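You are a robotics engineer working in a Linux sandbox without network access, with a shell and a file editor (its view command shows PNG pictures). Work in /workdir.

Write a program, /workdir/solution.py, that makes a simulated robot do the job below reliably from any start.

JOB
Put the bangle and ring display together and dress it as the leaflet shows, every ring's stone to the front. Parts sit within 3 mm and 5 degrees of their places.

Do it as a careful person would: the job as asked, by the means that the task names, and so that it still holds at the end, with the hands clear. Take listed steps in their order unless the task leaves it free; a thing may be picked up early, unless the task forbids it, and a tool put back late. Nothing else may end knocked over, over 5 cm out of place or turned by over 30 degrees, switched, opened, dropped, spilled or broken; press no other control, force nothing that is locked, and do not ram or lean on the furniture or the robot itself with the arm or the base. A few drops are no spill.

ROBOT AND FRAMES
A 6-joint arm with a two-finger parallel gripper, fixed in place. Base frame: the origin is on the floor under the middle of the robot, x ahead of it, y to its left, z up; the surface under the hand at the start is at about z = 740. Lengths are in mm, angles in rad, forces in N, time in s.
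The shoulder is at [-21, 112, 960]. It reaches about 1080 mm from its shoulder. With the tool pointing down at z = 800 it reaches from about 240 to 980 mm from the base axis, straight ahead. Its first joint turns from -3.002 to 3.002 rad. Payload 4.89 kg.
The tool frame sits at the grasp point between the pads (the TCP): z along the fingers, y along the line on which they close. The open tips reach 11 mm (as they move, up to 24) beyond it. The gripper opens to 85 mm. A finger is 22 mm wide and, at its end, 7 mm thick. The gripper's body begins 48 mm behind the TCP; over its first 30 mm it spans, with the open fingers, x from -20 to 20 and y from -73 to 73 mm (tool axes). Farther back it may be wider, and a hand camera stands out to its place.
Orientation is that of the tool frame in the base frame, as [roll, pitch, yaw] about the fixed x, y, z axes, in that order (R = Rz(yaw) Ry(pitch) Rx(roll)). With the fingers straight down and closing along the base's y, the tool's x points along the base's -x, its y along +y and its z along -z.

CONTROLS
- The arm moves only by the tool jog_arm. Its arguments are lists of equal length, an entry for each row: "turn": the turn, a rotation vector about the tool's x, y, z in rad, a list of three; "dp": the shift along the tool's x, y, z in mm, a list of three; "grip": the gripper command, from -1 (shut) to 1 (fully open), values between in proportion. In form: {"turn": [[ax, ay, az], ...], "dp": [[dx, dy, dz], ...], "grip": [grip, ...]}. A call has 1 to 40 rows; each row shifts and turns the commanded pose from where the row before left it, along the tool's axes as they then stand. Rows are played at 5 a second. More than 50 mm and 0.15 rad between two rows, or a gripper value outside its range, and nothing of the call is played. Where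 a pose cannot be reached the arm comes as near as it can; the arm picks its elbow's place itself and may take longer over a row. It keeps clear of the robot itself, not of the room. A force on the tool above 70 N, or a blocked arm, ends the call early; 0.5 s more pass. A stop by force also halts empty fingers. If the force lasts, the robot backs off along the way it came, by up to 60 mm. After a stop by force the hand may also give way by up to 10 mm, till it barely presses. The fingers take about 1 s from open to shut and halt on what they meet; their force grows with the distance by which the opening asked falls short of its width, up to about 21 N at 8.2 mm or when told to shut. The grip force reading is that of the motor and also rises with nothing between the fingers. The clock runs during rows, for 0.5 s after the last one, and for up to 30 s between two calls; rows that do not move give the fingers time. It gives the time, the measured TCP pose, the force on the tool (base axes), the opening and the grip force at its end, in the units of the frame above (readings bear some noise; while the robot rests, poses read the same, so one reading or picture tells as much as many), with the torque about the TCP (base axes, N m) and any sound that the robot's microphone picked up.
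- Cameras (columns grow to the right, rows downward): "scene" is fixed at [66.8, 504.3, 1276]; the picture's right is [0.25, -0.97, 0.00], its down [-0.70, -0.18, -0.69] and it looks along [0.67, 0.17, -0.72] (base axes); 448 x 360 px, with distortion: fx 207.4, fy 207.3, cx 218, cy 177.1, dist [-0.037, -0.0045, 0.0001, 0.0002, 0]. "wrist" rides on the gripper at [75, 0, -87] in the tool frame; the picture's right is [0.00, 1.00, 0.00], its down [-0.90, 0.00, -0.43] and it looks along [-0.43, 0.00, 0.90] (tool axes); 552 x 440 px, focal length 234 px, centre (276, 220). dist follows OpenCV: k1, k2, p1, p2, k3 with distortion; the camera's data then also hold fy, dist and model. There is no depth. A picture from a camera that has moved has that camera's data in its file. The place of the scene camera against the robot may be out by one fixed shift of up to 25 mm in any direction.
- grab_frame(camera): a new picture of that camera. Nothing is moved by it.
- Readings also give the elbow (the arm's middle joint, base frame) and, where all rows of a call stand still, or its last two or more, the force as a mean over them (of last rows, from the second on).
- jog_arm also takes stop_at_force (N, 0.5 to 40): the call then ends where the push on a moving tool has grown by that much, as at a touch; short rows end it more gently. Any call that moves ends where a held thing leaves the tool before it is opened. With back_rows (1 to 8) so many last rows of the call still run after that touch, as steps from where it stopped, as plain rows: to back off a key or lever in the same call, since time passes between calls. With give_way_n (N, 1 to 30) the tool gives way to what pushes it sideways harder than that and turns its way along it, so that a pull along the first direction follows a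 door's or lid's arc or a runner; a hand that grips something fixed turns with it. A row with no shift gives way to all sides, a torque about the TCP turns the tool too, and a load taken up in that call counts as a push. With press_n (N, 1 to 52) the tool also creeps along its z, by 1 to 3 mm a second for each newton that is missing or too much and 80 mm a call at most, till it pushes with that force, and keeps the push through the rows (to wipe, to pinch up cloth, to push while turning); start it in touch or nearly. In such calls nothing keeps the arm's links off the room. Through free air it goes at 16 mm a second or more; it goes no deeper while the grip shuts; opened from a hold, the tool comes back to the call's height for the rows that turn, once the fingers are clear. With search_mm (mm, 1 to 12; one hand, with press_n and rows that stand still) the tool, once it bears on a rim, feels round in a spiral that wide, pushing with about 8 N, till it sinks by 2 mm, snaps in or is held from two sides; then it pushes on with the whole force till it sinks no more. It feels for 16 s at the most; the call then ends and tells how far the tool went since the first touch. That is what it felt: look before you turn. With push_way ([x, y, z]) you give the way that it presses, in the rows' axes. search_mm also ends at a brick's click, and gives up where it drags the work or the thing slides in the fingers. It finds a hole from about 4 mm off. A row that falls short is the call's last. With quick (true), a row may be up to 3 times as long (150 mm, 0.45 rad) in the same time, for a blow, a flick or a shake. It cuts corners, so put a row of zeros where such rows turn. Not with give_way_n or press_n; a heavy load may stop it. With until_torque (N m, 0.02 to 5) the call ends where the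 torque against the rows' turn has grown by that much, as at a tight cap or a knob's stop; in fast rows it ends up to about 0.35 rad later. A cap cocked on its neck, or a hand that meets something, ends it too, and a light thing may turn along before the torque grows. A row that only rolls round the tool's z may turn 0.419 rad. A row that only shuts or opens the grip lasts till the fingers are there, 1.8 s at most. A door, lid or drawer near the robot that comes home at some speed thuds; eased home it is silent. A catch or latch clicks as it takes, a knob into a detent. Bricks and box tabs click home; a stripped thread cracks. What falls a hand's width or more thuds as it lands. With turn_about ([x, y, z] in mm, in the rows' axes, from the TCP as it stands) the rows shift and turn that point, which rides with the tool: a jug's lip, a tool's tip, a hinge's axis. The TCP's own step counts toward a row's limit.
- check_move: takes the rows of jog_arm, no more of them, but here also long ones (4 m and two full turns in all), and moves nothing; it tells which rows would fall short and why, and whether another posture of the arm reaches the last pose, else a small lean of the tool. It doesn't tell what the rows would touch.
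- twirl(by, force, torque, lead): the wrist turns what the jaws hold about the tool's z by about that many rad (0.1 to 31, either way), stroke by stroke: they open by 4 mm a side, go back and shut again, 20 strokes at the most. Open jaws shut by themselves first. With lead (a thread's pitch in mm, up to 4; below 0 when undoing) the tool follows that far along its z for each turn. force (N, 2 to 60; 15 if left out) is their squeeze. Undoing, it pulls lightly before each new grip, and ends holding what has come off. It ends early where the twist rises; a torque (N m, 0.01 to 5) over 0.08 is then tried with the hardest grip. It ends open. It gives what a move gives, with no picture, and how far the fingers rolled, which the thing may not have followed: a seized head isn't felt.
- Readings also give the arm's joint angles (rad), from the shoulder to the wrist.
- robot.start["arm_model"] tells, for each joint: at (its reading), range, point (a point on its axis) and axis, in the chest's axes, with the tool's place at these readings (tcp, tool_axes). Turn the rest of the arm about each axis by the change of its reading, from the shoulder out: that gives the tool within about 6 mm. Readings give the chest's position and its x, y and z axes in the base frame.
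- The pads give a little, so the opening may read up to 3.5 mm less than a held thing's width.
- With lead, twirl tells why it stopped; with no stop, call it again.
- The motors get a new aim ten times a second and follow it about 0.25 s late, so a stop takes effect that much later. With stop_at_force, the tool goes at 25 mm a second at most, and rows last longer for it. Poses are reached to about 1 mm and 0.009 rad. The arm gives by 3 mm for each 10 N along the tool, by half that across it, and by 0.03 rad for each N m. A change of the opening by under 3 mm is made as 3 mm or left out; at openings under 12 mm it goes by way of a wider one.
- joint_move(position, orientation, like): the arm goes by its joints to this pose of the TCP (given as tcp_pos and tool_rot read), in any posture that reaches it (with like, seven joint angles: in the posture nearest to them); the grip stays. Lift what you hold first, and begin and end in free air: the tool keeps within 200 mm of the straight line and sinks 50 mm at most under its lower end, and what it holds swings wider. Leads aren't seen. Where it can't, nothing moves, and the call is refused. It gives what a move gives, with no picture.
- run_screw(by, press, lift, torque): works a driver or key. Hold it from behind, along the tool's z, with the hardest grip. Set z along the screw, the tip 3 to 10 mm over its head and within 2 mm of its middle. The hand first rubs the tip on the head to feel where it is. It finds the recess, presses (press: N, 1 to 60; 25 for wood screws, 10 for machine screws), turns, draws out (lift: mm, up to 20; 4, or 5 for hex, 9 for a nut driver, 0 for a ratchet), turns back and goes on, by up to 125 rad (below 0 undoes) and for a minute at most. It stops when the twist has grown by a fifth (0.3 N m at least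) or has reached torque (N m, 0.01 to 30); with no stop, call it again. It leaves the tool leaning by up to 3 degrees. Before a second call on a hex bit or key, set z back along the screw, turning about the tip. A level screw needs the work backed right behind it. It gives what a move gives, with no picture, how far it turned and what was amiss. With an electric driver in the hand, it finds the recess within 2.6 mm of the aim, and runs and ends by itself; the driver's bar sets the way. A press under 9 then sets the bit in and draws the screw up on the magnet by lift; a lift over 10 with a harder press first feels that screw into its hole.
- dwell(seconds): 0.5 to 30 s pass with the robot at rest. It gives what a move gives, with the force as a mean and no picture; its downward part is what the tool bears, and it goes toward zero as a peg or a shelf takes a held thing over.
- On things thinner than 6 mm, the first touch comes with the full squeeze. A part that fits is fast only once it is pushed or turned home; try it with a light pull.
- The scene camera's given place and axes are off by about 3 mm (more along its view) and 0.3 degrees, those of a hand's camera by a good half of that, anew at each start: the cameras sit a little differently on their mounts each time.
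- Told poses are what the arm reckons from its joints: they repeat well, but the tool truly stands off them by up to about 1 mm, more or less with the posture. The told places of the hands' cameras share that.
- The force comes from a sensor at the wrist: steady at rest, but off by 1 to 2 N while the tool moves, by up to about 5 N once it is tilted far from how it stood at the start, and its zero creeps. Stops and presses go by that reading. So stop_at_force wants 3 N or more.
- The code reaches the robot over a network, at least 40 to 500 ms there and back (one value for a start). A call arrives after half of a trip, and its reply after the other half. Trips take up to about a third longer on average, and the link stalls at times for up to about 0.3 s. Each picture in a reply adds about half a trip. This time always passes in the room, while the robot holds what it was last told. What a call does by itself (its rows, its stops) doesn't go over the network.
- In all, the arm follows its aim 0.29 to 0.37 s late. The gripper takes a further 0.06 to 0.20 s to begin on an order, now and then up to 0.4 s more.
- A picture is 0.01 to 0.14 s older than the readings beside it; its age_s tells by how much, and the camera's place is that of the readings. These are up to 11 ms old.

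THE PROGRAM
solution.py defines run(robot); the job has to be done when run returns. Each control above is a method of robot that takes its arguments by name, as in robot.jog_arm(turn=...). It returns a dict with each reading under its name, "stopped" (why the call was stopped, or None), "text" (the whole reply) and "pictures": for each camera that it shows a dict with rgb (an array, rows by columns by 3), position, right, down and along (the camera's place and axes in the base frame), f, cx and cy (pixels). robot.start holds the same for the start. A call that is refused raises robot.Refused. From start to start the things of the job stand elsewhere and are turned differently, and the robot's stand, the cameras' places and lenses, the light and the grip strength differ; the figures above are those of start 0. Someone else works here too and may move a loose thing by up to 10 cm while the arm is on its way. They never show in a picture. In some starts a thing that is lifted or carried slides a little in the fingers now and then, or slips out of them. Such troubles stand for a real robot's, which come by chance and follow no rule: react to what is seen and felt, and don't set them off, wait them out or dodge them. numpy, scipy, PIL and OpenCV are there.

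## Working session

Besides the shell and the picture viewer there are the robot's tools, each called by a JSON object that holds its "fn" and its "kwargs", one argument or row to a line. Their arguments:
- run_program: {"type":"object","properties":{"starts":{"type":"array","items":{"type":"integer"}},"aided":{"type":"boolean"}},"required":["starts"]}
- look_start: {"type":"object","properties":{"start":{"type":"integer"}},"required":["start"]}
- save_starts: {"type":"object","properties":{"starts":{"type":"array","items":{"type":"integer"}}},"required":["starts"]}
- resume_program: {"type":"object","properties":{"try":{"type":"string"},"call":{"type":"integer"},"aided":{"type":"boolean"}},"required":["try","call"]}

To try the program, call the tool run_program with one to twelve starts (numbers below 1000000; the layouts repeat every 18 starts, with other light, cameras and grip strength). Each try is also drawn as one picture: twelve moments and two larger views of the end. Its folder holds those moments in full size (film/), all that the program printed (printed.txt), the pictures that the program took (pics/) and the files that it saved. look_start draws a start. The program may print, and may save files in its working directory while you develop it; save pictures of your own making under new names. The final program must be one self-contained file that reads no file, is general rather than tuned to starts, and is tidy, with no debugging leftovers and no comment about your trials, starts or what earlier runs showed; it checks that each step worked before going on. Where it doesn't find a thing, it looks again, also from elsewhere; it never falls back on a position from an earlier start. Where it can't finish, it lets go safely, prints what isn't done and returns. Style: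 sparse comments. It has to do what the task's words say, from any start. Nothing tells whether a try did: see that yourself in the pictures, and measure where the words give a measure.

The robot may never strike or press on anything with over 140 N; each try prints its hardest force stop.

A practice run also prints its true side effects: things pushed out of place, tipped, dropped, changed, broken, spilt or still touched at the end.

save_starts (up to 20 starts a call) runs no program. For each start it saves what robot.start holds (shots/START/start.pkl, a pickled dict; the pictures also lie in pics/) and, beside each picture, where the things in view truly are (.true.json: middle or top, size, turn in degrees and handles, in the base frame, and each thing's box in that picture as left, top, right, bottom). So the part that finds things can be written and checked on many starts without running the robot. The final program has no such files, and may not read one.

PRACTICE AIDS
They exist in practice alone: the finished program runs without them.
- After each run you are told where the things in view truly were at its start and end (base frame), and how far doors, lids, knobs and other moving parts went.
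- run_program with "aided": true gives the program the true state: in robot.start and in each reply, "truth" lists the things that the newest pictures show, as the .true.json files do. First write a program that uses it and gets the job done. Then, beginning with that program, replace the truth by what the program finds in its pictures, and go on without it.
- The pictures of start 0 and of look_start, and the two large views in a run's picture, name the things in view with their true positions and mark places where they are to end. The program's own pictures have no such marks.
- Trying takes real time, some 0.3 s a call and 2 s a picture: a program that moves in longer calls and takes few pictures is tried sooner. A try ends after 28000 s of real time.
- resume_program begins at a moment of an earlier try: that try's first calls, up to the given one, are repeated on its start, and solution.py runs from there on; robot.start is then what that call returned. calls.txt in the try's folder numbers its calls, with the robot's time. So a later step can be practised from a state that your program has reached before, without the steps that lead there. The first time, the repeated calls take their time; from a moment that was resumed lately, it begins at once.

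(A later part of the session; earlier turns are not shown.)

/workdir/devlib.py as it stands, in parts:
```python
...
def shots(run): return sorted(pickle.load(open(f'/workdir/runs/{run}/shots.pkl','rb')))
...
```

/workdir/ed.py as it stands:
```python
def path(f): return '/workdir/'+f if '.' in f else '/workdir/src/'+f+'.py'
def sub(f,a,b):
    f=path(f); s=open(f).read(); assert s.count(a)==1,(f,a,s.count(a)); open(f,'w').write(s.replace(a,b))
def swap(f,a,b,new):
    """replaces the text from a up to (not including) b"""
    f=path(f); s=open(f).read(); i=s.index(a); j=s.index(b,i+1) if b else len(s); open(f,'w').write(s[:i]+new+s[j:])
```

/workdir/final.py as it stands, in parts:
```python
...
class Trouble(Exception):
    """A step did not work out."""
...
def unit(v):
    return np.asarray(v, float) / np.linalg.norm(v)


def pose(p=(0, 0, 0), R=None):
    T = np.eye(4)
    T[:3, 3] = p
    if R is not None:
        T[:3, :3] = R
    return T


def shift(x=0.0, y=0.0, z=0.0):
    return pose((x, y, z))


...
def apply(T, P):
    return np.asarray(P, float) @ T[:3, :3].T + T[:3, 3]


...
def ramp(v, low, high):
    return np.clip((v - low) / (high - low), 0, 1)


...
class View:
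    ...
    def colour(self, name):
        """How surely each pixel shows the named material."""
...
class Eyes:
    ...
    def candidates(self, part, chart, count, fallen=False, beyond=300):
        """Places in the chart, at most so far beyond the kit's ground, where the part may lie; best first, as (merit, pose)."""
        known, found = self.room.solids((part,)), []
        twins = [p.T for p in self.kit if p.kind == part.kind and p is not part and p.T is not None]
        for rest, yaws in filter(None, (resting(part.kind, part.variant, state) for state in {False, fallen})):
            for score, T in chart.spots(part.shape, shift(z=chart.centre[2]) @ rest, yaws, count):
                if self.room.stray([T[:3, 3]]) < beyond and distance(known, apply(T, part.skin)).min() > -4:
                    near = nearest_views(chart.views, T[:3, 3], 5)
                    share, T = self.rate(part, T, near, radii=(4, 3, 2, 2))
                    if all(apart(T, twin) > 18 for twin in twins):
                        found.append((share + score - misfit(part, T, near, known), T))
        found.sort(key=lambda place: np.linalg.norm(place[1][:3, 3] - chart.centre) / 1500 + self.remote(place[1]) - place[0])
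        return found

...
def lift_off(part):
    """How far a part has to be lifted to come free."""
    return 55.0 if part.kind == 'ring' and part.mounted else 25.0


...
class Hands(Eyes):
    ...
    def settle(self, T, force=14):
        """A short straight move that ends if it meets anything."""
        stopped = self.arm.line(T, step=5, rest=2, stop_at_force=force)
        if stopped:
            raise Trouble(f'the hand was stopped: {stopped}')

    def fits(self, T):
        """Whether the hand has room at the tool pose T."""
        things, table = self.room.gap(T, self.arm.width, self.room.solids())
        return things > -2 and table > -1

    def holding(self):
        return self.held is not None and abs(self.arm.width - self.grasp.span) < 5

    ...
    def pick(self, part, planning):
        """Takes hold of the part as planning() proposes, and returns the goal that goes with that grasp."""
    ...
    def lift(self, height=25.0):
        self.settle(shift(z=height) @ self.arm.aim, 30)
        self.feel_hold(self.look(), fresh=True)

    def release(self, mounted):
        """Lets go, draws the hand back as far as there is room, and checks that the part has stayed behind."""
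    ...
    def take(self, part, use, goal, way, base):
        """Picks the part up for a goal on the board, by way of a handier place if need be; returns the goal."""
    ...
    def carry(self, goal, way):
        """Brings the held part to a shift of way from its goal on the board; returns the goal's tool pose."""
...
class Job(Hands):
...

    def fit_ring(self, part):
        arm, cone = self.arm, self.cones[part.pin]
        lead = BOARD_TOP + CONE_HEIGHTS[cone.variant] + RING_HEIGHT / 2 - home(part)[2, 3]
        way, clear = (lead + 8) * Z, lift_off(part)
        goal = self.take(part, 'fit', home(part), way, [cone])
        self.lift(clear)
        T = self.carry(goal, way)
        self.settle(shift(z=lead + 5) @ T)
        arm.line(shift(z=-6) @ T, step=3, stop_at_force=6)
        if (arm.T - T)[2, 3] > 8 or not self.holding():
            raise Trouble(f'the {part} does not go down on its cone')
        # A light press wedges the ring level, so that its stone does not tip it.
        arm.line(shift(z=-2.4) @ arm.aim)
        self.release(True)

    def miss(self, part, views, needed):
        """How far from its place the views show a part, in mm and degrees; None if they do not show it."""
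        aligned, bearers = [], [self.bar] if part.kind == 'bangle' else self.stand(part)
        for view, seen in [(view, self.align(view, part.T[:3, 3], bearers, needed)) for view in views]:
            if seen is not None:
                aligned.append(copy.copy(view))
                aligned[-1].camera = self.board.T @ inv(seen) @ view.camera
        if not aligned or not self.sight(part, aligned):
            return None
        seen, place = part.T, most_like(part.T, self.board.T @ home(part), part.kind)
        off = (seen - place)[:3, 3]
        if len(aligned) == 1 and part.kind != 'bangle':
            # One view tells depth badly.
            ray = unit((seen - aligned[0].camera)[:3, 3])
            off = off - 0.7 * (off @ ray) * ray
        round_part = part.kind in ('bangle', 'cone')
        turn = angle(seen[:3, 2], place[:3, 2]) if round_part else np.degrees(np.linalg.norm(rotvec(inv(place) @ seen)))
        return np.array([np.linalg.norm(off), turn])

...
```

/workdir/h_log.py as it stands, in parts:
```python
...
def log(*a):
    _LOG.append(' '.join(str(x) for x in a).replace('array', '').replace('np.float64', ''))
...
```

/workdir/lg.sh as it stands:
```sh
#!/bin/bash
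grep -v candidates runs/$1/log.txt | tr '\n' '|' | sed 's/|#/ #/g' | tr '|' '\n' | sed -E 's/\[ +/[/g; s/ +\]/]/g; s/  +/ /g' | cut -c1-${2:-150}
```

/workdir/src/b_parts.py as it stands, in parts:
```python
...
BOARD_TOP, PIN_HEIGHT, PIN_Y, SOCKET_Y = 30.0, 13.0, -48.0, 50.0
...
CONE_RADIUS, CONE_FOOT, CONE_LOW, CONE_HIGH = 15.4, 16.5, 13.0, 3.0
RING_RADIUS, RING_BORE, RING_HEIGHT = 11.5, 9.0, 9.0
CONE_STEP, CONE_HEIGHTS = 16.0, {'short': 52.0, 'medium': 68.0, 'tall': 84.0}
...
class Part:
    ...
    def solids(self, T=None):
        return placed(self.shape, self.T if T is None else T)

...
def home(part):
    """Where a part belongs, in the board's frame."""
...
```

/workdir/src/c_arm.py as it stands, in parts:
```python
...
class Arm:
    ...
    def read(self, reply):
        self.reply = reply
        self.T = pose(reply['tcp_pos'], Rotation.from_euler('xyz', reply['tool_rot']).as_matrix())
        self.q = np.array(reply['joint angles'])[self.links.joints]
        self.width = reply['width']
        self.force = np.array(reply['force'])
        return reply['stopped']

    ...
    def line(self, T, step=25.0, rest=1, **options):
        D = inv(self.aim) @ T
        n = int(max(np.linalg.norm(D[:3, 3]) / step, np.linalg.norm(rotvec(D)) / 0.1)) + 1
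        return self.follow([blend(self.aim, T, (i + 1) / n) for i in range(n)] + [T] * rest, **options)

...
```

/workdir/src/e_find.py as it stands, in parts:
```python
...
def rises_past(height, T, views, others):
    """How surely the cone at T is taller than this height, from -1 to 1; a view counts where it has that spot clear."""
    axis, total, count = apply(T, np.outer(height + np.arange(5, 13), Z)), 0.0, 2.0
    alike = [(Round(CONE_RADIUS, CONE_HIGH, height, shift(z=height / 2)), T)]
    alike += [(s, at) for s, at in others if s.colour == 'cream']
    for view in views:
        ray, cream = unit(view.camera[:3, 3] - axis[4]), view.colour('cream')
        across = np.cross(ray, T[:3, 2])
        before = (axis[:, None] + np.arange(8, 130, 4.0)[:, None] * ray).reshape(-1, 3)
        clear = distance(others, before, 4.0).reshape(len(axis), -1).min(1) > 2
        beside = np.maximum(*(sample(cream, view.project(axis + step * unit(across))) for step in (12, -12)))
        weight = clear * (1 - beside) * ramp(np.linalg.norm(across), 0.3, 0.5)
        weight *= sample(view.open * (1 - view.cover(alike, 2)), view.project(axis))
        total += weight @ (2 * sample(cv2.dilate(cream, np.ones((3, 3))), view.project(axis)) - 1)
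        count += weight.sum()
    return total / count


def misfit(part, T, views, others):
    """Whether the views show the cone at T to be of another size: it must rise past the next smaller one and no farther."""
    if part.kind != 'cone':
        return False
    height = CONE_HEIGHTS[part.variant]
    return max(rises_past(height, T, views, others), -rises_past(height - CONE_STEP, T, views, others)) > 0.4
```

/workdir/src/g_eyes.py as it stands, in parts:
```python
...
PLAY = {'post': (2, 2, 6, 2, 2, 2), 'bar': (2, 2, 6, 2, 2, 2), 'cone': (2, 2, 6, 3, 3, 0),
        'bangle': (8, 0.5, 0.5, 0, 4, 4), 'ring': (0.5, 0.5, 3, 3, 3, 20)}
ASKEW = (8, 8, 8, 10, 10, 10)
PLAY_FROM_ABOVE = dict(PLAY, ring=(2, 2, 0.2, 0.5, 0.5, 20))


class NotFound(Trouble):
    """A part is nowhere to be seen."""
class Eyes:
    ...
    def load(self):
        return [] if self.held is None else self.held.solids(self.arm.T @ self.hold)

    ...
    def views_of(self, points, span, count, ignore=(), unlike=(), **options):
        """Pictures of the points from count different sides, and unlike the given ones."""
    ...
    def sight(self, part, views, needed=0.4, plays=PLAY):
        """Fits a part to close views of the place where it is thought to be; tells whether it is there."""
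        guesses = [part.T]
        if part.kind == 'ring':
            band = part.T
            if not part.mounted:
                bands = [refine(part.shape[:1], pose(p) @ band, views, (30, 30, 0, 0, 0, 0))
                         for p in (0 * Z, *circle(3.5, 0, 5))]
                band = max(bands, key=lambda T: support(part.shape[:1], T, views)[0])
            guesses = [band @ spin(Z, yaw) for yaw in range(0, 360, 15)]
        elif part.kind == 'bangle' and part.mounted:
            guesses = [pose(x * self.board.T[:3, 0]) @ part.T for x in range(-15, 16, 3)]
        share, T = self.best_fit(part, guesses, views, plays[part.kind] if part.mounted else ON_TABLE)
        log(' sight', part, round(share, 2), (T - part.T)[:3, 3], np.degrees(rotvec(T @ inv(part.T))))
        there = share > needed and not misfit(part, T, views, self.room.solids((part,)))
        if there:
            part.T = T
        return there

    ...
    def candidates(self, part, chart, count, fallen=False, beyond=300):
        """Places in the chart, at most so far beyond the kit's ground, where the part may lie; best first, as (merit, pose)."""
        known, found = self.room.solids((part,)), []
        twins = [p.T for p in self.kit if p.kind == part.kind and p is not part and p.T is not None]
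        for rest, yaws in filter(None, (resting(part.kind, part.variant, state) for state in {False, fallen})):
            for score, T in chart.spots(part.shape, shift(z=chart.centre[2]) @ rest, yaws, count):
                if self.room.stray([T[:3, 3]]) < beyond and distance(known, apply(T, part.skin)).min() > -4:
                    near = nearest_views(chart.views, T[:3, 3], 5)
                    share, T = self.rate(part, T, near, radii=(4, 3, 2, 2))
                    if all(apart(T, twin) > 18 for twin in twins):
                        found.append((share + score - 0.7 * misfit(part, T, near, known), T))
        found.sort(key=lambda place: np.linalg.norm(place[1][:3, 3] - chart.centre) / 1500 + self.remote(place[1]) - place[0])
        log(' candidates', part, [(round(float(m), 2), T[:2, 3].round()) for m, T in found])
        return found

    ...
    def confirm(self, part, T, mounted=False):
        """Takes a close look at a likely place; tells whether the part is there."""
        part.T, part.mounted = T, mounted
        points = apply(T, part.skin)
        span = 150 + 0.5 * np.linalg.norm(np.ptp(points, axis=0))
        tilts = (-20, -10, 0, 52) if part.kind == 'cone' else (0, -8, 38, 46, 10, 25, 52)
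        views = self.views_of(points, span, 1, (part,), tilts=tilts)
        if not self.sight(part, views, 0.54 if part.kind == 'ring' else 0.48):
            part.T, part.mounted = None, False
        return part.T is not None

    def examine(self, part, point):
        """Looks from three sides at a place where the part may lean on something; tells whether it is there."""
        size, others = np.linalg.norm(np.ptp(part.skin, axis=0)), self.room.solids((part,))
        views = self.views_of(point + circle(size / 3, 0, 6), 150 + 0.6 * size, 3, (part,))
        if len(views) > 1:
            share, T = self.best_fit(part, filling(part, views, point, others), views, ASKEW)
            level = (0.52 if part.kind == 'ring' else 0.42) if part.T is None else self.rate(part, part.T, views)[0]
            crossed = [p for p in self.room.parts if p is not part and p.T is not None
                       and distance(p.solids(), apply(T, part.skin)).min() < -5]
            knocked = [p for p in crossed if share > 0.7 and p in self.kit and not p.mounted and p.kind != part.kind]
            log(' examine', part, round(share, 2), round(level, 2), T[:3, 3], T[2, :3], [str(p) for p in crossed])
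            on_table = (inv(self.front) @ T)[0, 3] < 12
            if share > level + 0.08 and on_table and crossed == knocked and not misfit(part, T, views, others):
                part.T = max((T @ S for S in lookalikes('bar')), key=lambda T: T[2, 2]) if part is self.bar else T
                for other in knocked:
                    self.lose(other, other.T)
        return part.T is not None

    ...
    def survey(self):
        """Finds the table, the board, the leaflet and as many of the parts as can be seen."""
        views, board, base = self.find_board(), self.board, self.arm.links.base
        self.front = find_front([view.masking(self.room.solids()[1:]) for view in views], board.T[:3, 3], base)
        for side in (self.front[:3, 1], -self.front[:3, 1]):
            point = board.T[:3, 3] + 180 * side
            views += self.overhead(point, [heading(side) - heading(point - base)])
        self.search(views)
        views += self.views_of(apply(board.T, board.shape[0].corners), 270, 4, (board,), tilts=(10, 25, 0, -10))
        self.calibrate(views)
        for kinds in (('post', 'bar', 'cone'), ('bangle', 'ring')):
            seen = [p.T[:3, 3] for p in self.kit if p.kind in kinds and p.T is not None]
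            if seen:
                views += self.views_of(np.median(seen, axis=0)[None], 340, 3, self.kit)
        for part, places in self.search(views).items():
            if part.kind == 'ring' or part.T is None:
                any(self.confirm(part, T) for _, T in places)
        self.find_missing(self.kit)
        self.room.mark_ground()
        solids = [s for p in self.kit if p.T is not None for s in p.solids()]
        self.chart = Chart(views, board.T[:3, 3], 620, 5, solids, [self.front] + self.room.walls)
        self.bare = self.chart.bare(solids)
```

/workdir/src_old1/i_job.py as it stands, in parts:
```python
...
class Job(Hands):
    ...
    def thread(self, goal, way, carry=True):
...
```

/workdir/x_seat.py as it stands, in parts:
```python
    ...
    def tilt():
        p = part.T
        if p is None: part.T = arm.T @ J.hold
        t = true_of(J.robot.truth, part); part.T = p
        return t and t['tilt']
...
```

```bash
cd /workdir && PYTHONPATH=. python - <<'E'
from ed import *
sub('g_eyes',"share > needed and not misfit(part, T, views, self.room.solids((part,)))","share > needed and misfit(part, T, views, self.room.solids((part,))) < 0.3")
sub('g_eyes',"not misfit(part, T, views, others):","misfit(part, T, views, others) < 0.3:")
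sub('g_eyes',"score - 0.7 * misfit(","score - misfit(")
swap('e_find','def misfit(',None,'''def misfit(part, T, views, others):
    """A penalty for taking the cone at T to be of this size: it must rise past the next smaller one and no farther."""
    if part.kind != 'cone':
        return 0.0
    height = CONE_HEIGHTS[part.variant]
    return 0.8 * max(rises_past(height, T, views, others), -rises_past(height - CONE_STEP, T, views, others), 0)
''')
sub('e_find','''        ray, cream = unit(view.camera[:3, 3] - axis[4]), view.colour('cream')
        across = np.cross(ray, T[:3, 2])
''','''        far, cream = np.linalg.norm(view.camera[:3, 3] - axis[4]), view.colour('cream')
        ray = (view.camera[:3, 3] - axis[4]) / far
        across = np.cross(ray, T[:3, 2])
''')
sub('e_find',"weight = clear * (1 - beside) * ramp(np.linalg.norm(across), 0.3, 0.5)","weight = clear * (1 - beside) * ramp(np.linalg.norm(across), 0.3, 0.5) * min(260 / far, 1) ** 2")
sub('g_eyes','''                views += self.views_of(np.median(seen, axis=0)[None], 340, 3, self.kit)
''','''                views += self.views_of(np.median(seen, axis=0)[None], 340, 3, self.kit)
        # Only a view from the side tells a cone's size.
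        for cone in self.cones:
            if cone.T is not None:
                views += self.views_of(apply(cone.T, cone.skin), 240, 1, (cone,), tilts=SIDELONG)
''')
sub('g_eyes',"tilts = (-20, -10, 0, 52) if part.kind","tilts = SIDELONG if part.kind")
sub('g_eyes','''ASKEW = (8, 8, 8, 10, 10, 10)
PLAY_FROM_ABOVE = dict(PLAY, ring=(2, 2, 0.2, 0.5, 0.5, 20))
''','''PLAY_FROM_ABOVE = dict(PLAY, ring=(2, 2, 0.2, 0.5, 0.5, 20))
ASKEW = (8, 8, 8, 10, 10, 10)
SIDELONG = (-20, -10, 0, 52)
''')
E
for r in 038_start38 038_start45 038_start46 038_start47 038_start49 038_start50; do ./lg.sh $r 400 | grep -E "FINAL|TRUE .* ring|MISS .* ring" | sed 's/#[0-9]*//g' | cut -c1-330 | awk '/MISS/{m=$0; next} /TRUE/{print m " |" $0; next} {print}' | sed 's/ ring / /g' | tail -6; done
```

```text
 MISS pink [-0.06 -0.22 1.48] 0.8 2.1 | TRUE pink [-0.37 0.18 0.] -178.9 180 
 MISS orange [-0.08 -0.1 0.65] 0.4 2.1 | TRUE orange [-0.48 1.07 0.] 1.1 1 
 MISS blue [-0.08 -0.09 -1.27] 0.9 1.4 | TRUE blue [0.52 0.06 -0.4] 0.1 4 
 MISS purple [-0.07 -0.09 -0.2] 0.2 1.0 | TRUE purple [-0.04 0.31 0.2] 1.1 2 
 MISS green [-0.02 -0.14 -0.1] 0.2 2.3 | TRUE green [0.19 -0.07 -0.4] -0.9 1 
FINAL board [-0.17 0.36] pop(-0.3 0.4 0.0 y0 t0) bab(-0.3 0.4 0.0 y0 t0) gib(1.0 0.6 0.5 y0 t90) reb(0.5 -0.2 0.5 y0 t90) grb(0.6 1.0 0.5 y0 t90) blb(0.9 -0.6 -0.5 y0 t90) shc(-0.4 1.3 0.0 t0) mec(-0.2 0.9 0.0 t0) tac(0.0 0.4 0.0 t0) mec(-0.4 -0.9 0.0 t0) shc(-0.3 0.0 0.0 t0) orr(-0.7 1.7 0.0 y1 t1) blr(0.3 0.5 -0.4 y0 t4) pur(-
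 MISS blue [-0.15 -0.18 5.66] 5.7 1.9 | TRUE blue [-0.01 0.62 5.6] -0.0 4
 MISS blue [-0.24 -0.81 7.24] 4.1 1.6 | TRUE blue [-0.63 1.26 5.6] -1.0 2 
 MISS blue [0.01 -0.55 6.47] 6.5 1.3 | TRUE blue [-0.63 1.26 5.6] -1.0 2
 MISS blue [-0.39 -0.08 5.27] 3.3 4.1 | TRUE blue [0.07 0.55 5.6] -0.0 4 
 MISS blue [-0.24 -0.37 5.65] 5.7 3.6 | TRUE blue [0.07 0.55 5.6] -0.0 4
FINAL board [-0.3 -0.11] pop(-0.3 -0.5 0.0 y0 t0) bab(-0.3 -0.5 0.0 y0 t0) gib(0.6 -0.2 0.5 y0 t90) reb(0.2 -0.7 0.5 y0 t90) grb(-1.0 0.4 -0.5 y0 t90) blb(-0.4 -0.6 0.5 y0 t90) shc(-0.3 0.9 0.0 t0) mec(55.6 -0.8 0.0 t0) tac(-56.4 0.7 0.0 t0) mec(-0.6 0.4 0.0 t0) shc(0.1 -0.4 0.0 t0) orr(-0.1 0.6 0.0 y-3 t5) blr(-0.2 0.4 5.6 y0 t
 MISS orange [-0.19 -0.09 1.21] 0.8 2.1 | TRUE orange [-0.53 -0.02 0.] -0.7 2 
 MISS blue [-0.24 -0.04 -1.08] 0.7 0.3 | TRUE blue [0.33 0.01 -0.4] -0.7 2 
 MISS purple [-0.15 -0.25 -1.86] 1.3 3.1 | TRUE purple [0.37 -0.51 -0.8] -0.7 4 
 MISS green [0.06 0.01 0.29] 0.2 2.8 | TRUE green [-0.16 -0.21 -0.4] -1.7 1 
 MISS pink [-0.38 -0.02 0.79] 0.5 2.5 | TRUE pink [0.13 0.66 0.] -0.7 0
FINAL board [-0.1 0.55] pop(0.3 -0.4 0.0 y0 t0) bab(0.3 -0.4 0.0 y0 t0) gib(0.5 0.7 -0.5 y0 t90) reb(0.4 -0.1 0.5 y0 t90) grb(0.2 0.5 -0.5 y0 t90) blb(2.0 -0.1 -0.5 y0 t90) shc(-0.9 0.8 0.0 t0) mec(-0.0 0.5 0.0 t0) tac(-0.0 -0.3 0.0 t0) mec(-0.5 -0.2 0.0 t0) shc(-0.2 0.3 0.0 t0) orr(-0.9 1.1 0.0 y-1 t2) blr(-0.0 0.8 -0.4 y-1 t2)
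 MISS pink [-0.55 -1.79 2.39] 1.0 1.5 | TRUE pink [-0.52 -0.62 0.] 0.2 1 
 MISS orange [0.33 0.08 0.1] 0.3 2.8 | TRUE orange [0.04 0.51 0.] 0.2 1 
 MISS blue [0.23 0.13 0.09] 0.3 3.2 | TRUE blue [0.12 0.74 -0.4] -1.8 1 
 MISS purple [0.38 0.18 0.07] 0.4 1.8 | TRUE purple [0.08 -0.44 0.2] 0.2 1 
 MISS green [-0.04 -0.05 0.53] 0.3 2.6 | TRUE green [0.16 -0.21 -0.4] 0.2 1 
FINAL board [-0.14 1.25] pop(0.9 0.3 0.0 y0 t0) bab(0.9 0.3 0.0 y0 t0) gib(0.2 0.1 -0.5 y0 t90) reb(0.8 -0.1 0.5 y0 t90) grb(1.3 0.3 0.5 y0 t90) blb(-0.4 -0.2 0.5 y0 t90) shc(-0.0 1.0 0.0 t0) mec(0.1 1.1 0.0 t0) tac(0.2 1.1 0.0 t0) mec(-0.5 0.6 0.0 t0) shc(0.2 -0.1 0.0 t0) orr(-0.2 2.1 0.0 y0 t1) blr(-0.2 2.2 -0.4 y-2 t1) pur(-0
 MISS green [-0.17 0.19 -0.8] 0.4 2.0 | TRUE green [-0.6 -0.08 -0.4] -0.5 0
 MISS orange [0.03 -0.14 -1.] 0.7 1.5 | TRUE orange [-1.18 0.11 0.] 0.5 0 
 MISS blue [0.01 -0.1 0.92] 0.5 0.8 | TRUE blue [-0.54 0.5 -0.4] 0.5 1 
 MISS purple [-0.08 -0.14 0.4] 0.2 2.4 | TRUE purple [-1.38 -0.47 -0.8] -0.5 0 
 MISS green [0.38 0.07 0.47] 0.5 1.4 | TRUE green [-0.74 -0.08 -0.4] -0.5 0 
FINAL board [0.53 0.03] pop(-0.4 0.2 0.0 y0 t0) bab(-0.4 0.2 0.0 y0 t0) gib(-0.2 -0.7 0.5 y0 t90) reb(0.8 -0.3 -0.5 y0 t90) grb(-0.4 -1.3 0.5 y0 t90) blb(0.3 -0.3 -0.5 y0 t90) shc(0.6 -1.2 0.0 t0) mec(-0.2 -0.3 0.0 t0) tac(-0.3 -0.1 0.0 t0) mec(0.4 0.7 0.0 t0) shc(0.3 0.9 0.0 t0) orr(-0.2 -0.8 0.0 y1 t0) blr(0.4 0.1 -0.4 y1 t1) 
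 MISS green [-0.52 -0.11 -0.12] 0.5 0.6 | TRUE green [-1.17 -1. -0.4] -0.5 2
 MISS orange [-0.33 -0.19 0.07] 0.4 1.0 | TRUE orange [-0.81 -0.98 0.] -0.5 2 
 MISS blue [-0.08 -0.13 -0.12] 0.2 0.8 | TRUE blue [-0.01 -0.61 -0.4] 0.5 1 
 MISS purple [0.11 -0.09 0.55] 0.3 2.9 | TRUE purple [-1. -1.13 0.2] -1.5 1 
 MISS green [-0.21 -0.09 0.06] 0.2 1.9 | TRUE green [-1.1 -1.2 -0.4] -0.5 3 
FINAL board [0.95 1.59] pop(0.0 0.1 0.0 y0 t0) bab(0.9 0.5 0.0 y0 t0) gib(0.4 0.6 -0.5 y0 t90) reb(0.2 0.9 0.5 y0 t90) grb(-1.3 1.1 0.5 y0 t90) blb(-0.3 0.5 0.5 y0 t90) shc(0.2 1.2 0.0 t0) mec(0.1 0.7 0.0 t0) tac(-0.0 0.1 0.0 t0) mec(-0.1 -0.4 0.0 t0) shc(0.7 -0.5 0.0 t0) orr(-0.3 1.6 0.0 y-1 t2) blr(0.5 1.5 -0.4 y0 t1) pur(-0.5
```

```bash
cd /workdir && cat > t_tilt2.py <<'E'
import re,glob,collections,numpy as np
rows=[]
for f in sorted(glob.glob('runs/0[23]*/log.txt')):
    run=f.split('/')[1]
    if int(run[:3])<21: continue
    L=open(f).read().split('\n'); held=pick=seat=None; st=0
    for l in L:
        if l.startswith('pick') and 'ring' in l: pick=l; st=0
        if l.startswith(' HELD') and 'ring' in l: held=l
        if l.startswith('  seated'): seat=l; st=1
        if st and l.startswith(' TRUE') and 'ring' in l and pick.split()[1]==l.split()[1]:
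            t=float(l.split()[-1]); t=min(t,180-t); h=float(held.split()[-1]) if held and held.split()[1]==l.split()[1] else np.nan; h=min(h,180-h)
            rows.append((t,h,run,pick.split()[1],pick.split()[-2:],re.sub(r' +',' ',seat[-52:]),re.sub(' +',' ',held[-50:]) if held else ''));st=0
print(collections.Counter(r[0] for r in rows))
for r in rows:
    if r[0]>=4: print(r)
A=np.array([(r[0],r[1],float(r[4][1])) for r in rows])
for h in range(0,8): 
    m=A[:,1]==h
    if m.any(): print('held',h,m.sum(),A[m,0].mean().round(2),A[m,0].max())
for h in np.unique(A[:,2]):
    m=A[:,2]==h; print('grasp tilt',h,m.sum(),A[m,0].mean().round(2),A[m,0].max())
E
python t_tilt2.py
```

```text
Counter({0.0: 43, 1.0: 32, 2.0: 21, 3.0: 15, 4.0: 4, 5.0: 1, 6.0: 1})
(5.0, 2.0, '022_start3', 'purple', ['0', '0'], 'ng as the tool got [0.25 0.08 1.15] [-0.1 -0.4 1.2]', 'ple ring [-0.54 0.75 0.03] [-0.86 0.07 -0.07] 2')
(6.0, 6.0, '030_start5', 'orange', ['7', '10'], 'as the tool got [ 0.93 -0.7 2.5 ] [ 0.7 0.1 -0.8]', 'e ring [-2.39 0.16 -0.34] [-2.21 0.62 -0.74] 174')
(4.0, 4.0, '038_start38', 'blue', ['10', '10'], 'as the tool got [ 0.15 0.02 -1.28] [-0.6 -0.6 0.7]', 'lue ring [ 0.4 -0.21 -1.83] [ 0.15 0.19 -2.28] 4')
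(4.0, 3.0, '038_start45', 'blue', ['10', '10'], 'as the tool got [-0.05 -0.14 6.91] [ 0.4 0.5 -0.1]', 'lue ring [-1.71 0.94 -0.1 ] [-1.17 0.77 -0.41] 3')
(4.0, 2.0, '038_start45', 'blue', ['10', '10'], 'as the tool got [-0.37 -0.14 7.78] [ 0.5 -0.5 -0.2]', 'lue ring [-1.92 0.98 0.89] [-2.23 0.93 0.88] 2')
(4.0, 0.0, '038_start46', 'purple', ['0', '0'], 'ng as the tool got [ 0.01 -0.46 1.22] [0.3 0.6 1.1]', 'ple ring [-2.34 -0.27 0.15] [-2.81 -0.27 -0.07] 0')
held 0 75 0.69 4.0
held 1 18 1.33 3.0
held 2 19 2.63 5.0
held 3 3 3.33 4.0
held 4 1 4.0 4.0
held 6 1 6.0 6.0
grasp tilt 0.0 20 1.3 5.0
grasp tilt 10.0 88 1.25 6.0
grasp tilt 22.0 9 1.11 3.0
```

```bash
cd /workdir && cat > t_tilt3.py <<'E'
import re,glob,collections,numpy as np
R=[];F=[]
for f in sorted(glob.glob('runs/0[23]*/log.txt')):
    run=f.split('/')[1]
    if int(run[:3])<21: continue
    L=open(f).read().split('\n')
    for a,b in zip(L,L[1:]):
        if a.startswith(' MISS') and 'ring' in a and b.startswith(' TRUE'):
            t=float(b.split()[-1]); t=min(t,180-t); y=abs(float(b.split()[-2])); y=min(y,180-y)
            R.append((t,y,float(a.split()[-1])))
    for l in L:
        if l.startswith('FINAL'):
            for m in re.finditer(r'(\w\w)r\(([-\d.]+) ([-\d.]+) ([-\d.]+) y(-?\d+) t(\d+)\)',l):
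                t=int(m[6]); t=min(t,180-t); y=abs(int(m[5])); y=min(y,180-y)
                if abs(float(m[2]))<5: F.append((t,y,run,m[1]))
R=np.array(R)
for t in range(8):
    m=(R[:,0]==t)&(R[:,1]<4)
    if m.any(): print(t,m.sum(),R[m,2].mean().round(2),np.percentile(R[m,2],[10,50,90]).round(1))
print(collections.Counter(f[0] for f in F),[f for f in F if np.hypot(f[0],f[1])>=3.9])
E
python t_tilt3.py; ./lg.sh 038_start45 200 | grep -n -A9 "pick orange" | head -40;  ./lg.sh 038_start46 200 | grep -A14 "pick purple" | head -40
```

```text
0 67 1.93 [0.9 1.7 3.3]
1 70 2.02 [0.8 2.  3.2]
2 44 1.76 [0.8 1.6 2.8]
3 29 1.31 [0.6 1.3 1.9]
4 9 2.63 [1.5 2.6 3.7]
5 2 2.2 [2.1 2.2 2.3]
Counter({1: 36, 0: 26, 2: 21, 3: 8, 4: 3, 5: 2, 6: 1}) [(4, 2, '021_start17', 'bl'), (5, 1, '022_start3', 'pu'), (6, 0, '030_start5', 'or'), (0, 32, '030_start5', 'gr'), (0, 41, '032_start14', 'gr'), (0, 32, '033_start5', 'gr'), (0, 39, '034_start14', 'gr'), (4, 0, '038_start38', 'bl'), (5, 3, '038_start45', 'or'), (4, 1, '038_start46', 'pu')]
327:pick orange ring 21.8 tilt 10 10 #467
328- sight orange ring 0.85 [-0.55 1.1 0.] [0. 0. -4.14] #469
329- sight orange ring 0.83 [0.43 -0.03 0.] [0. 0. 1.3]
330- at [0.33 0.41 0.87] [0. 0.4 -0.6]
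331- shut 23.3 29.2 [-0.1 0.3 -0.8] #474
332- hold orange ring w 23.3 0 [0.77 0.83] [0.04 0.51 0.02] [-0.03 0. -0.15]
333- HELD orange ring [-0.69 -0.11 0.41] [-0.92 0.14 -0.46] 0 #476
334- hold orange ring w 23.3 0 [0.66 0.69] [-0.28 -0.65 -0.18] [-0. -0. -0.]
335- HELD orange ring [-1.79 -0.5 -0.3] [-2.02 -0.25 -1.17] 0
336- align 0.66 [0.49 0.23 -1.65] [0.02]
pick purple ring 22.3 tilt 0 0 #463
 sight purple ring 0.76 [1.14 -0.01 0.] [0. 0. 0.42] #465
 sight purple ring 0.75 [0.01 -0.22 0.] [0. 0. 0.55]
 at [0.54 0.2 0.47] [0.8 -0.1 0.3]
 shut 23.2 22.0 [0.8 -0.3 0.6] #470
 hold purple ring w 23.2 0 [0.82 0.83] [0.16 0.05 0.1] [-0. 0. -1.06]
 HELD purple ring [-2.32 0.04 0.35] [-2.79 0.04 0.13] 0 #473
 hold purple ring w 23.2 0 [0.74 0.78] [-0.93 0.23 -0.59] [-0. 0. -0.61]
 HELD purple ring [-2.34 -0.27 0.15] [-2.81 -0.27 -0.07] 0
 align 0.87 [-0.46 -0.28 -0.94] [0.16]
 seated stopped in row 18: the force on the tool changed by as much as was asked; the commanded pose now lies on the row's line, as far along as the tool got [0.01 -0.46 1.22] [0.3 0.6 1.1] #479
 released 0.03 0.74 #481
 align 0.91 [0.15 -0.38 -1.3] [0.06]
 sight purple ring 0.76 [-0.04 0.43 -3.22] [-1.53 -1.98 -0.83]
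 MISS purple ring [-0.24 0.17 -2.56] 1.5 2.6
```

```bash
cd /workdir && cat > t_tilt4.py <<'E'
import re,glob,collections,numpy as np
num=lambda s:[float(x) for x in re.findall(r'-?\d+\.?\d*',s)]
rows=[]
for f in sorted(glob.glob('runs/0[23]*/log.txt')):
    run=f.split('/')[1]
    if int(run[:3])<21: continue
    L=open(f).read().split('\n'); st=0; H=[]; pick=None
    for l in L:
        if l.startswith('pick'): pick=l; st=0; H=[]; fits=[]
        if pick is None or 'ring' not in pick: continue
        if l.startswith('  at '): at=num(l)
        if l.startswith('  shut'): sh=num(l)
        if l.startswith(' hold'): fits.append(num(l))
        if l.startswith(' HELD'): H.append(num(l))
        if l.startswith('  seated'): seat=num(l)[-6:]; st=1
        if st and l.startswith(' TRUE') and 'ring' in l and pick.split()[1]==l.split()[1] and len(H)>1:
            t=float(l.split()[-1]); t=min(t,180-t); m=lambda h:min(h,180-h); st=0
            rows.append((run,pick.split()[1],t,m(H[0][-1]),m(H[-1][-1]),H[0][3],H[0][5],H[-1][3],H[-1][5],H[-1][0],H[-1][1],sh[1],float(pick.split()[-1]),at[0],at[2],seat[2]))
A=np.array([r[2:] for r in rows])
print(len(A),'first',collections.Counter(A[:,1]),'last',collections.Counter(A[:,2]))
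print('run colour | final first last | x0 z0 x1 z1 | errx erry grip tilt atx atz seatz')
for r in rows:
    if r[2]>=3 or r[4]>=2: print(*r)
m=A[:,2]==0
for lo,hi in ((0,.5),(.5,1),(1,1.5),(1.5,4)):
    k=m&(np.abs(A[:,7])>=lo)&(np.abs(A[:,7])<hi); print(lo,k.sum(),A[k,0].mean().round(2),A[k,0].max())
print('mean',A.mean(0).round(2),'sd',A.std(0).round(2))
E
python t_tilt4.py
```

```text
Traceback (most recent call last):
  File "/workdir/t_tilt4.py", line 18, in <module>
    rows.append((run,pick.split()[1],t,m(H[0][-1]),m(H[-1][-1]),H[0][3],H[0][5],H[-1][3],H[-1][5],H[-1][0],H[-1][1],sh[1],float(pick.split()[-1]),at[0],at[2],seat[2]))
                                                                                                                    ^^
NameError: name 'sh' is not defined. Did you mean: 'st'?
```

```bash
cd /workdir && python - <<'E'
s=open('t_tilt4.py').read()
s=s.replace("st=0; H=[]; pick=None","st=0; H=[]; pick=None; sh=[0,0]; at=[0,0,0]")
open('t_tilt4.py','w').write(s)
E
python t_tilt4.py; grep -n "def rises_past" -A22 src/e_find.py | head -30; grep -n SIDELONG src/*.py
```

```text
115 first Counter({np.float64(0.0): 92, np.float64(3.0): 9, np.float64(1.0): 7, np.float64(2.0): 7}) last Counter({np.float64(0.0): 75, np.float64(1.0): 18, np.float64(2.0): 17, np.float64(3.0): 3, np.float64(6.0): 1, np.float64(4.0): 1})
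run colour | final first last | x0 z0 x1 z1 | errx erry grip tilt atx atz seatz
021_start15 orange 2.0 1.0 2.0 -1.39 0.14 -1.32 0.32 -1.45 -0.33 0 10.0 0.13 0.02 1.07
021_start17 orange 3.0 0.0 3.0 -1.5 -0.26 -0.9 -1.48 -0.69 0.39 0 10.0 0.09 -0.0 -2.08
021_start17 blue 3.0 0.0 3.0 -0.13 -0.7 -0.11 0.31 -0.66 -0.41 0 10.0 -0.57 0.62 0.53
021_start17 purple 3.0 0.0 0.0 1.5 0.21 -0.03 0.61 0.13 -0.65 0 22.0 0.14 -0.22 0.67
022_start0 purple 3.0 0.0 0.0 -2.24 0.34 -2.02 0.14 -1.87 -0.42 20.8 0.0 0.14 -0.23 1.16
022_start0 green 3.0 0.0 0.0 -2.63 0.24 -2.06 -0.37 -1.18 -0.34 21.0 10.0 0.75 0.09 1.08
022_start3 blue 1.0 0.0 2.0 -1.08 0.38 0.45 -1.51 0.96 0.4 25.8 10.0 0.35 0.16 -0.67
022_start3 purple 5.0 0.0 2.0 -0.87 0.04 -0.86 -0.07 -0.54 0.75 25.7 0.0 0.26 0.27 1.15
022_start3 green 3.0 0.0 2.0 -0.78 -0.49 0.02 -1.85 0.31 0.08 25.7 10.0 0.32 0.47 -0.6
022_start9 purple 3.0 0.0 0.0 -1.87 -0.77 -2.9 -0.27 -2.39 -0.04 39.2 0.0 0.56 0.47 1.79
030_start5 orange 6.0 2.0 6.0 -2.28 -0.12 -2.21 -0.74 -2.39 0.16 38.6 10.0 -0.2 0.54 2.5
032_start14 orange 2.0 0.0 2.0 0.36 -0.89 0.38 -2.42 0.07 -0.19 41.8 10.0 -0.23 0.56 -0.9
038_start38 blue 4.0 0.0 4.0 -0.72 -0.5 0.15 -2.28 0.4 -0.21 38.1 10.0 0.32 0.57 -1.28
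038_start38 purple 2.0 0.0 2.0 -0.95 0.43 0.58 -0.87 0.49 -0.44 37.5 0.0 -0.2 0.27 0.16
038_start45 blue 3.0 1.0 2.0 -1.94 0.59 -2.55 0.22 -2.29 0.55 28.9 10.0 0.21 0.45 7.61
038_start45 blue 3.0 3.0 2.0 -2.25 -0.08 -2.32 -0.12 -1.96 -0.23 28.7 10.0 0.28 0.2 7.19
038_start45 blue 3.0 3.0 2.0 -1.98 0.28 -1.69 0.08 -1.88 0.35 28.8 10.0 -0.39 -0.31 7.75
038_start45 blue 2.0 3.0 2.0 -1.38 0.4 -1.53 -0.26 -1.87 -0.01 28.6 10.0 -0.39 0.36 6.64
038_start45 blue 3.0 2.0 2.0 -1.74 0.36 -1.17 0.79 -1.47 0.5 28.9 10.0 -0.17 0.37 7.82
038_start45 blue 3.0 3.0 2.0 -1.59 0.78 -2.02 0.55 -2.36 0.76 28.8 10.0 -0.35 0.06 7.39
038_start45 blue 3.0 3.0 2.0 -1.55 -0.09 -1.13 -0.53 -1.63 0.84 28.5 10.0 -0.59 0.44 7.01
038_start45 blue 3.0 1.0 1.0 -2.12 0.03 -2.41 0.1 -2.22 0.55 28.7 10.0 0.16 0.3 7.29
038_start45 blue 3.0 2.0 2.0 -1.65 0.15 -1.32 -0.49 -1.14 0.52 29.1 10.0 0.13 0.28 6.77
038_start45 blue 4.0 3.0 3.0 -0.87 -0.26 -1.17 -0.41 -1.71 0.94 29.0 10.0 -0.4 0.41 6.91
038_start45 blue 2.0 3.0 2.0 -1.19 0.05 -1.5 0.25 -2.18 0.86 28.9 10.0 -0.82 0.4 7.02
038_start45 blue 4.0 2.0 2.0 -2.64 1.67 -2.23 0.88 -1.92 0.98 28.7 10.0 0.16 0.12 7.78
038_start46 purple 4.0 0.0 0.0 -2.79 0.13 -2.81 -0.07 -2.34 -0.27 22.0 0.0 0.54 0.47 1.22
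038_start50 orange 2.0 1.0 2.0 -0.59 -0.37 -1.0 -0.45 -0.49 -0.04 24.0 10.0 0.38 0.39 0.07
0 22 0.64 3.0
0.5 27 0.59 2.0
1 11 0.45 3.0
1.5 15 1.13 4.0
mean [ 1.230e+00  4.200e-01  6.200e-01 -6.800e-01  1.200e-01 -7.300e-01
 -1.200e-01 -6.900e-01  6.000e-02  2.869e+01  9.200e+00  2.000e-02
  1.700e-01  1.610e+00] sd [ 1.29  0.91  1.03  1.11  0.51  1.08  0.68  1.01  0.54 12.54  5.29  0.38
  0.38  2.52]
185:def rises_past(height, T, views, others):
186-    """How surely the cone at T is taller than this height, from -1 to 1; a view counts where it has that spot clear."""
187-    axis, total, count = apply(T, np.outer(height + np.arange(5, 13), Z)), 0.0, 2.0
188-    alike = [(Round(CONE_RADIUS, CONE_HIGH, height, shift(z=height / 2)), T)]
189-    alike += [(s, at) for s, at in others if s.colour == 'cream']
190-    for view in views:
191-        far, cream = np.linalg.norm(view.camera[:3, 3] - axis[4]), view.colour('cream')
192-        ray = (view.camera[:3, 3] - axis[4]) / far
193-        across = np.cross(ray, T[:3, 2])
194-        before = (axis[:, None] + np.arange(8, 130, 4.0)[:, None] * ray).reshape(-1, 3)
195-        clear = distance(others, before, 4.0).reshape(len(axis), -1).min(1) > 2
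196-        beside = np.maximum(*(sample(cream, view.project(axis + step * unit(across))) for step in (12, -12)))
197-        weight = clear * (1 - beside) * ramp(np.linalg.norm(across), 0.3, 0.5) * min(260 / far, 1) ** 2
198-        weight *= sample(view.open * (1 - view.cover(alike, 2)), view.project(axis))
199-        total += weight @ (2 * sample(cv2.dilate(cream, np.ones((3, 3))), view.project(axis)) - 1)
200-        count += weight.sum()
201-    return total / count
202-
203-
204-def misfit(part, T, views, others):
205-    """A penalty for taking the cone at T to be of this size: it must rise past the next smaller one and no farther."""
206-    if part.kind != 'cone':
207-        return 0.0
src/g_eyes.py:10:SIDELONG = (-20, -10, 0, 52)
src/g_eyes.py:299:        tilts = SIDELONG if part.kind == 'cone' else (0, -8, 38, 46, 10, 25, 52)
src/g_eyes.py:428:                views += self.views_of(apply(cone.T, cone.skin), 240, 1, (cone,), tilts=SIDELONG)
```

```bash
cd /workdir && grep -n "class Arm" -A95 src/c_arm.py | sed -n 1,100p; cat mkresume.py; ./lg.sh 038_start46 120 | grep -n -B3 "pick orange" | tail -5
```

```text
80:class Arm:
81-    """Moves the robot and keeps its latest readings."""
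82-
83-    def __init__(self, robot):
84-        self.robot = robot
85-        self.links = Linkage(robot.start)
86-        self.read(robot.start)
87-        self.aim, self.trail, self.grip, self.pace = self.T, [], 1.0, 1.0
88-        self.mount = inv(self.T) @ camera_pose(robot.start['pictures']['wrist'])
89-
90-    def read(self, reply):
91-        self.reply = reply
92-        self.T = pose(reply['tcp_pos'], Rotation.from_euler('xyz', reply['tool_rot']).as_matrix())
93-        self.q = np.array(reply['joint angles'])[self.links.joints]
94-        self.width = reply['width']
95-        self.force = np.array(reply['force'])
96-        return reply['stopped']
97-
98-    def rows(self, poses):
99-        steps = [inv(a) @ b for a, b in zip([self.aim] + poses, poses)]
100-        return {'turn': [rotvec(s).tolist() for s in steps], 'dp': [s[:3, 3].tolist() for s in steps],
101-                'grip': [self.grip] * len(steps)}
102-
103-    def follow(self, poses, **options):
104-        """Plays one row for each pose; returns why it stopped, or None."""
105-        for i in range(0, len(poses), 40):
106-            chunk = poses[i:i + 40]
107-            stopped = self.read(self.robot.jog_arm(**self.rows(chunk), **options))
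108-            if not stopped and 'out of reach' in self.reply['text']:
109-                stopped = 'a pose is out of reach'
110-            self.aim = self.T if stopped or 'press_n' in options else chunk[-1]
111-            if stopped:
112-                return stopped
113-        if np.linalg.norm(self.force) < 8:
114-            self.aim = blend(self.aim, self.T, 0.15 if apart(self.aim, self.T) < 4 else 1.0)
115-        return None
116-
117-    def refused(self, path):
118-        """The first posture of a joint path that the robot's own body rules out, or None."""
119-        shares = np.linspace(0, 1, 36 // (len(path) - 1) + 1)[1:]
120-        postures = [a + (b - a) * t for a, b in zip(path, path[1:]) for t in shares]
121-        if any(self.links.mast_room(q) < 0.1 or q[2] > 2.4 for q in postures):
122-            with suppress(self.robot.Refused):
123-                reply = self.robot.check_move(**self.rows([self.links.forward(q) for q in postures]))
124-                row = re.search(r'fall short: row (\d+)', reply['text'])
125-                return postures[int(row.group(1)) - 1] if row else None
126-        return None
127-
128-    def line(self, T, step=25.0, rest=1, **options):
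129-        D = inv(self.aim) @ T
130-        n = int(max(np.linalg.norm(D[:3, 3]) / step, np.linalg.norm(rotvec(D)) / 0.1)) + 1
131-        return self.follow([blend(self.aim, T, (i + 1) / n) for i in range(n)] + [T] * rest, **options)
132-
133-    def run_path(self, path, T):
134-        """Follows a joint path that ends at the pose T, easing in and out of each corner."""
135-        poses = []
136-        for a, b in zip(path, path[1:]):
137-            probe = [self.links.forward(a + (b - a) * t) for t in np.linspace(0, 1, 13)]
138-            steps = [inv(A) @ B for A, B in zip(probe, probe[1:])]
139-            rate = max(max(np.linalg.norm(s[:3, 3]) / 44, np.linalg.norm(rotvec(s)) / 0.13) for s in steps)
140-            n = int(12 * rate / self.pace) + 3
141-            speed = np.minimum(np.minimum(np.arange(1, n + 1), np.arange(n, 0, -1)), 2.0)
142-            poses += [self.links.forward(a + (b - a) * t) for t in np.cumsum(speed) / speed.sum()]
143-        self.trail = [self.aim] + poses
144-        return self.follow(poses[:-1] + [T, T])
145-
146-    def retrace(self):
147-        """After a stop, goes a little way back along the path last run; later paths are run more slowly."""
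148-        self.pace = 0.5
149-        reached = np.argmin([apart(T, self.T) + 150 * np.linalg.norm(rotvec(inv(T) @ self.T)) for T in self.trail])
150-        for T in self.trail[:max(reached, 1)][:-4:-1]:
151-            self.line(T)
152-
153-    def jaws(self, opening):
154-        self.grip = float(np.clip(opening / 42.5 - 1, -1, 1))
155-        return self.follow([self.aim] * 2)
156-
157-
158-# ---------------------------------------------------------------- room and routes
159-
160-class Room:
161-    """What stands where, and how much room that leaves the arm."""
162-
163-    def __init__(self, links):
164-        self.links = links
165-        self.parts = []
166-        self.ground = None
167-        self.barred, self.walls = [], []
168-        self.fixed = placed([Box((390, 380, 200))], shift(-5, 0, links.base[2] - 260))
169-
170-    def solids(self, without=()):
171-        return self.fixed + [s for p in self.parts if p not in without and p.T is not None for s in p.solids()]
172-
173-    @staticmethod
174-    def unlike(a, b):
175-        return np.linalg.norm((a - b) * (1, 1, 1, 0.4, 0.4, 0.2))
"""mkresume.py RUN N 'body': solution.py that resumes at picture call N."""
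import sys,pickle,base64,glob,numpy as np
from util import start
run,n,body=sys.argv[1],int(sys.argv[2]),sys.argv[3]
S=pickle.load(open(f'runs/{run}/shots.pkl','rb')); r=dict(S[n]); r.pop('truth'); r['n']=n
s=int(run.split('start')[1]); r['model']=start(s%18)['arm_model']
def plain(o):
    if isinstance(o,np.ndarray): return o.tolist()
    if isinstance(o,dict): return {k:plain(v) for k,v in o.items()}
    if isinstance(o,(list,tuple)): return [plain(v) for v in o]
    return o.item() if isinstance(o,np.generic) else o
src=''.join(open(f).read() for f in sorted(glob.glob('src/*.py'))+['h_log.py'])
src+=f'''
_R={plain(r)!r}
def run(robot):
    A=lambda v:None if v is None else np.array(v)
    robot.start.setdefault('arm_model',_R['model'])
    def body(J):
        J.robot.n=_R['n']
        for p,(T,m) in zip(J.room.parts,_R['parts']): p.T,p.mounted=A(T),m
        J.fix,J.grey,J.hold=A(_R['fix']),A(_R['grey']),A(_R['hold'])
        J.room.mark_ground()
        J.front=A(_R.get('front',shift(-900).dot(spin(Z,180)))); J.room.walls=[A(w) for w in _R.get('walls',[])]
        if _R.get('ground'): J.room.ground=np.float32(_R['ground'])
        if _R.get('grasp'):
            J.grasp=Grasp(np.eye(4),0,10,0); J.grasp.__dict__.update({{k:A(v) if isinstance(v,list) else v for k,v in _R['grasp'].items()}})
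        if _R['held'] is not None: J.held=J.room.parts[_R['held']]; J.held.T=None; J.arm.grip=-1.0
        J.arm.grip=_R.get('grip',J.arm.grip)
        J.done=set(J.kit[i] for i in _R.get('done',[]))
        J.chart=Chart([],J.board.T[:3,3],620,5); J.bare=np.full(J.chart.xy.shape[:2],99,np.float32)
        {body}
    harness(robot,Logged,body)
'''
open('solution.py','w').write(src)
294- sight short cone 0.87 [-0.66 0.88 1.32] [-0.79 -0.4 0.]
295- MISS short cone [-0.36 -1.04 1.32] 0.6 0.9
296- TRUE short cone [1.31 0.34 0.] 82.5 0
297:pick orange ring 21.4 tilt 10 10 #422
```

```bash
cd /workdir && PYTHONPATH=. python - <<'E'
from ed import *
swap('i_job','    def fit_ring(','    def miss(','''    def thread(self, cone, T, lead):
        """Lowers the held ring over the cone to the tool pose T, moving it aside wherever it brushes, lest it tilt."""
        arm, taper = self.arm, (CONE_LOW - CONE_HIGH) / (CONE_HEIGHTS[cone.variant] - CONE_FOOT)
        self.settle(shift(z=lead + 5) @ T)
        free = arm.force
        for height in (14, 10, 7, 4.5, 2.5):
            arm.line(shift(z=height) @ T, step=3, rest=3, stop_at_force=6)
            push = (arm.force - free)[:2]
            log('  thread', height, bool(arm.reply['stopped']), arm.force - free)
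            if np.linalg.norm(push) > 0.8:
                T = shift(*unit(push) * min(0.15 * np.linalg.norm(push) + 0.8 * taper * (height - 1), 3)) @ T
                arm.line(shift(z=(arm.aim - T)[2, 3]) @ T)
        arm.line(shift(z=-6) @ T, step=1.5, stop_at_force=4)
        log('  seated', arm.reply['stopped'], (arm.T - T)[:3, 3], arm.force)
        return (arm.T - T)[2, 3] < 8 and self.holding()

    def fit_ring(self, part):
        arm, cone = self.arm, self.cones[part.pin]
        lead = BOARD_TOP + CONE_HEIGHTS[cone.variant] + RING_HEIGHT / 2 - home(part)[2, 3]
        way, clear = (lead + 8) * Z, lift_off(part)
        goal = self.take(part, 'fit', home(part), way, [cone])
        self.lift(clear)
        if not self.thread(cone, self.carry(goal, way), lead):
            raise Trouble(f'the {part} does not go down on its cone')
        # A light press wedges the ring, so that its stone does not tip it.
        arm.line(shift(z=-2.4) @ arm.aim)
        self.release(True)

''')
E
cat > h_off.py <<'E'

_carry=Job.carry
def _off(self,goal,way):
    T=_carry(self,goal,way)
    if self.held.kind=='ring':
        d=self.board.T[:3,:3]@np.array(OFFS[self.held.pin]); log(' INJECT',d); T=pose(d)@T
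    return T
Job.carry=_off
OFFS=[(0,2.2,0),(0,-2.2,0),(0,2.2,0),(2.2,0,0),(0,-2.2,0)]
E
python - <<'E'
import pickle
S=pickle.load(open('/workdir/runs/038_start46/shots.pkl','rb')); print([n for n in S if 405<n<425])
E
```

```text
[407, 415, 418, 422, 424]
```

```bash
cd /workdir && python mkresume.py 038_start46 418 "[J.see_to(p) for p in J.rings.values()]" && cat h_off.py >> solution.py && echo "CAP=3500" >> solution.py && python -c "import ast;ast.parse(open('/workdir/solution.py').read());print('ok')"
```

```text
ok
```

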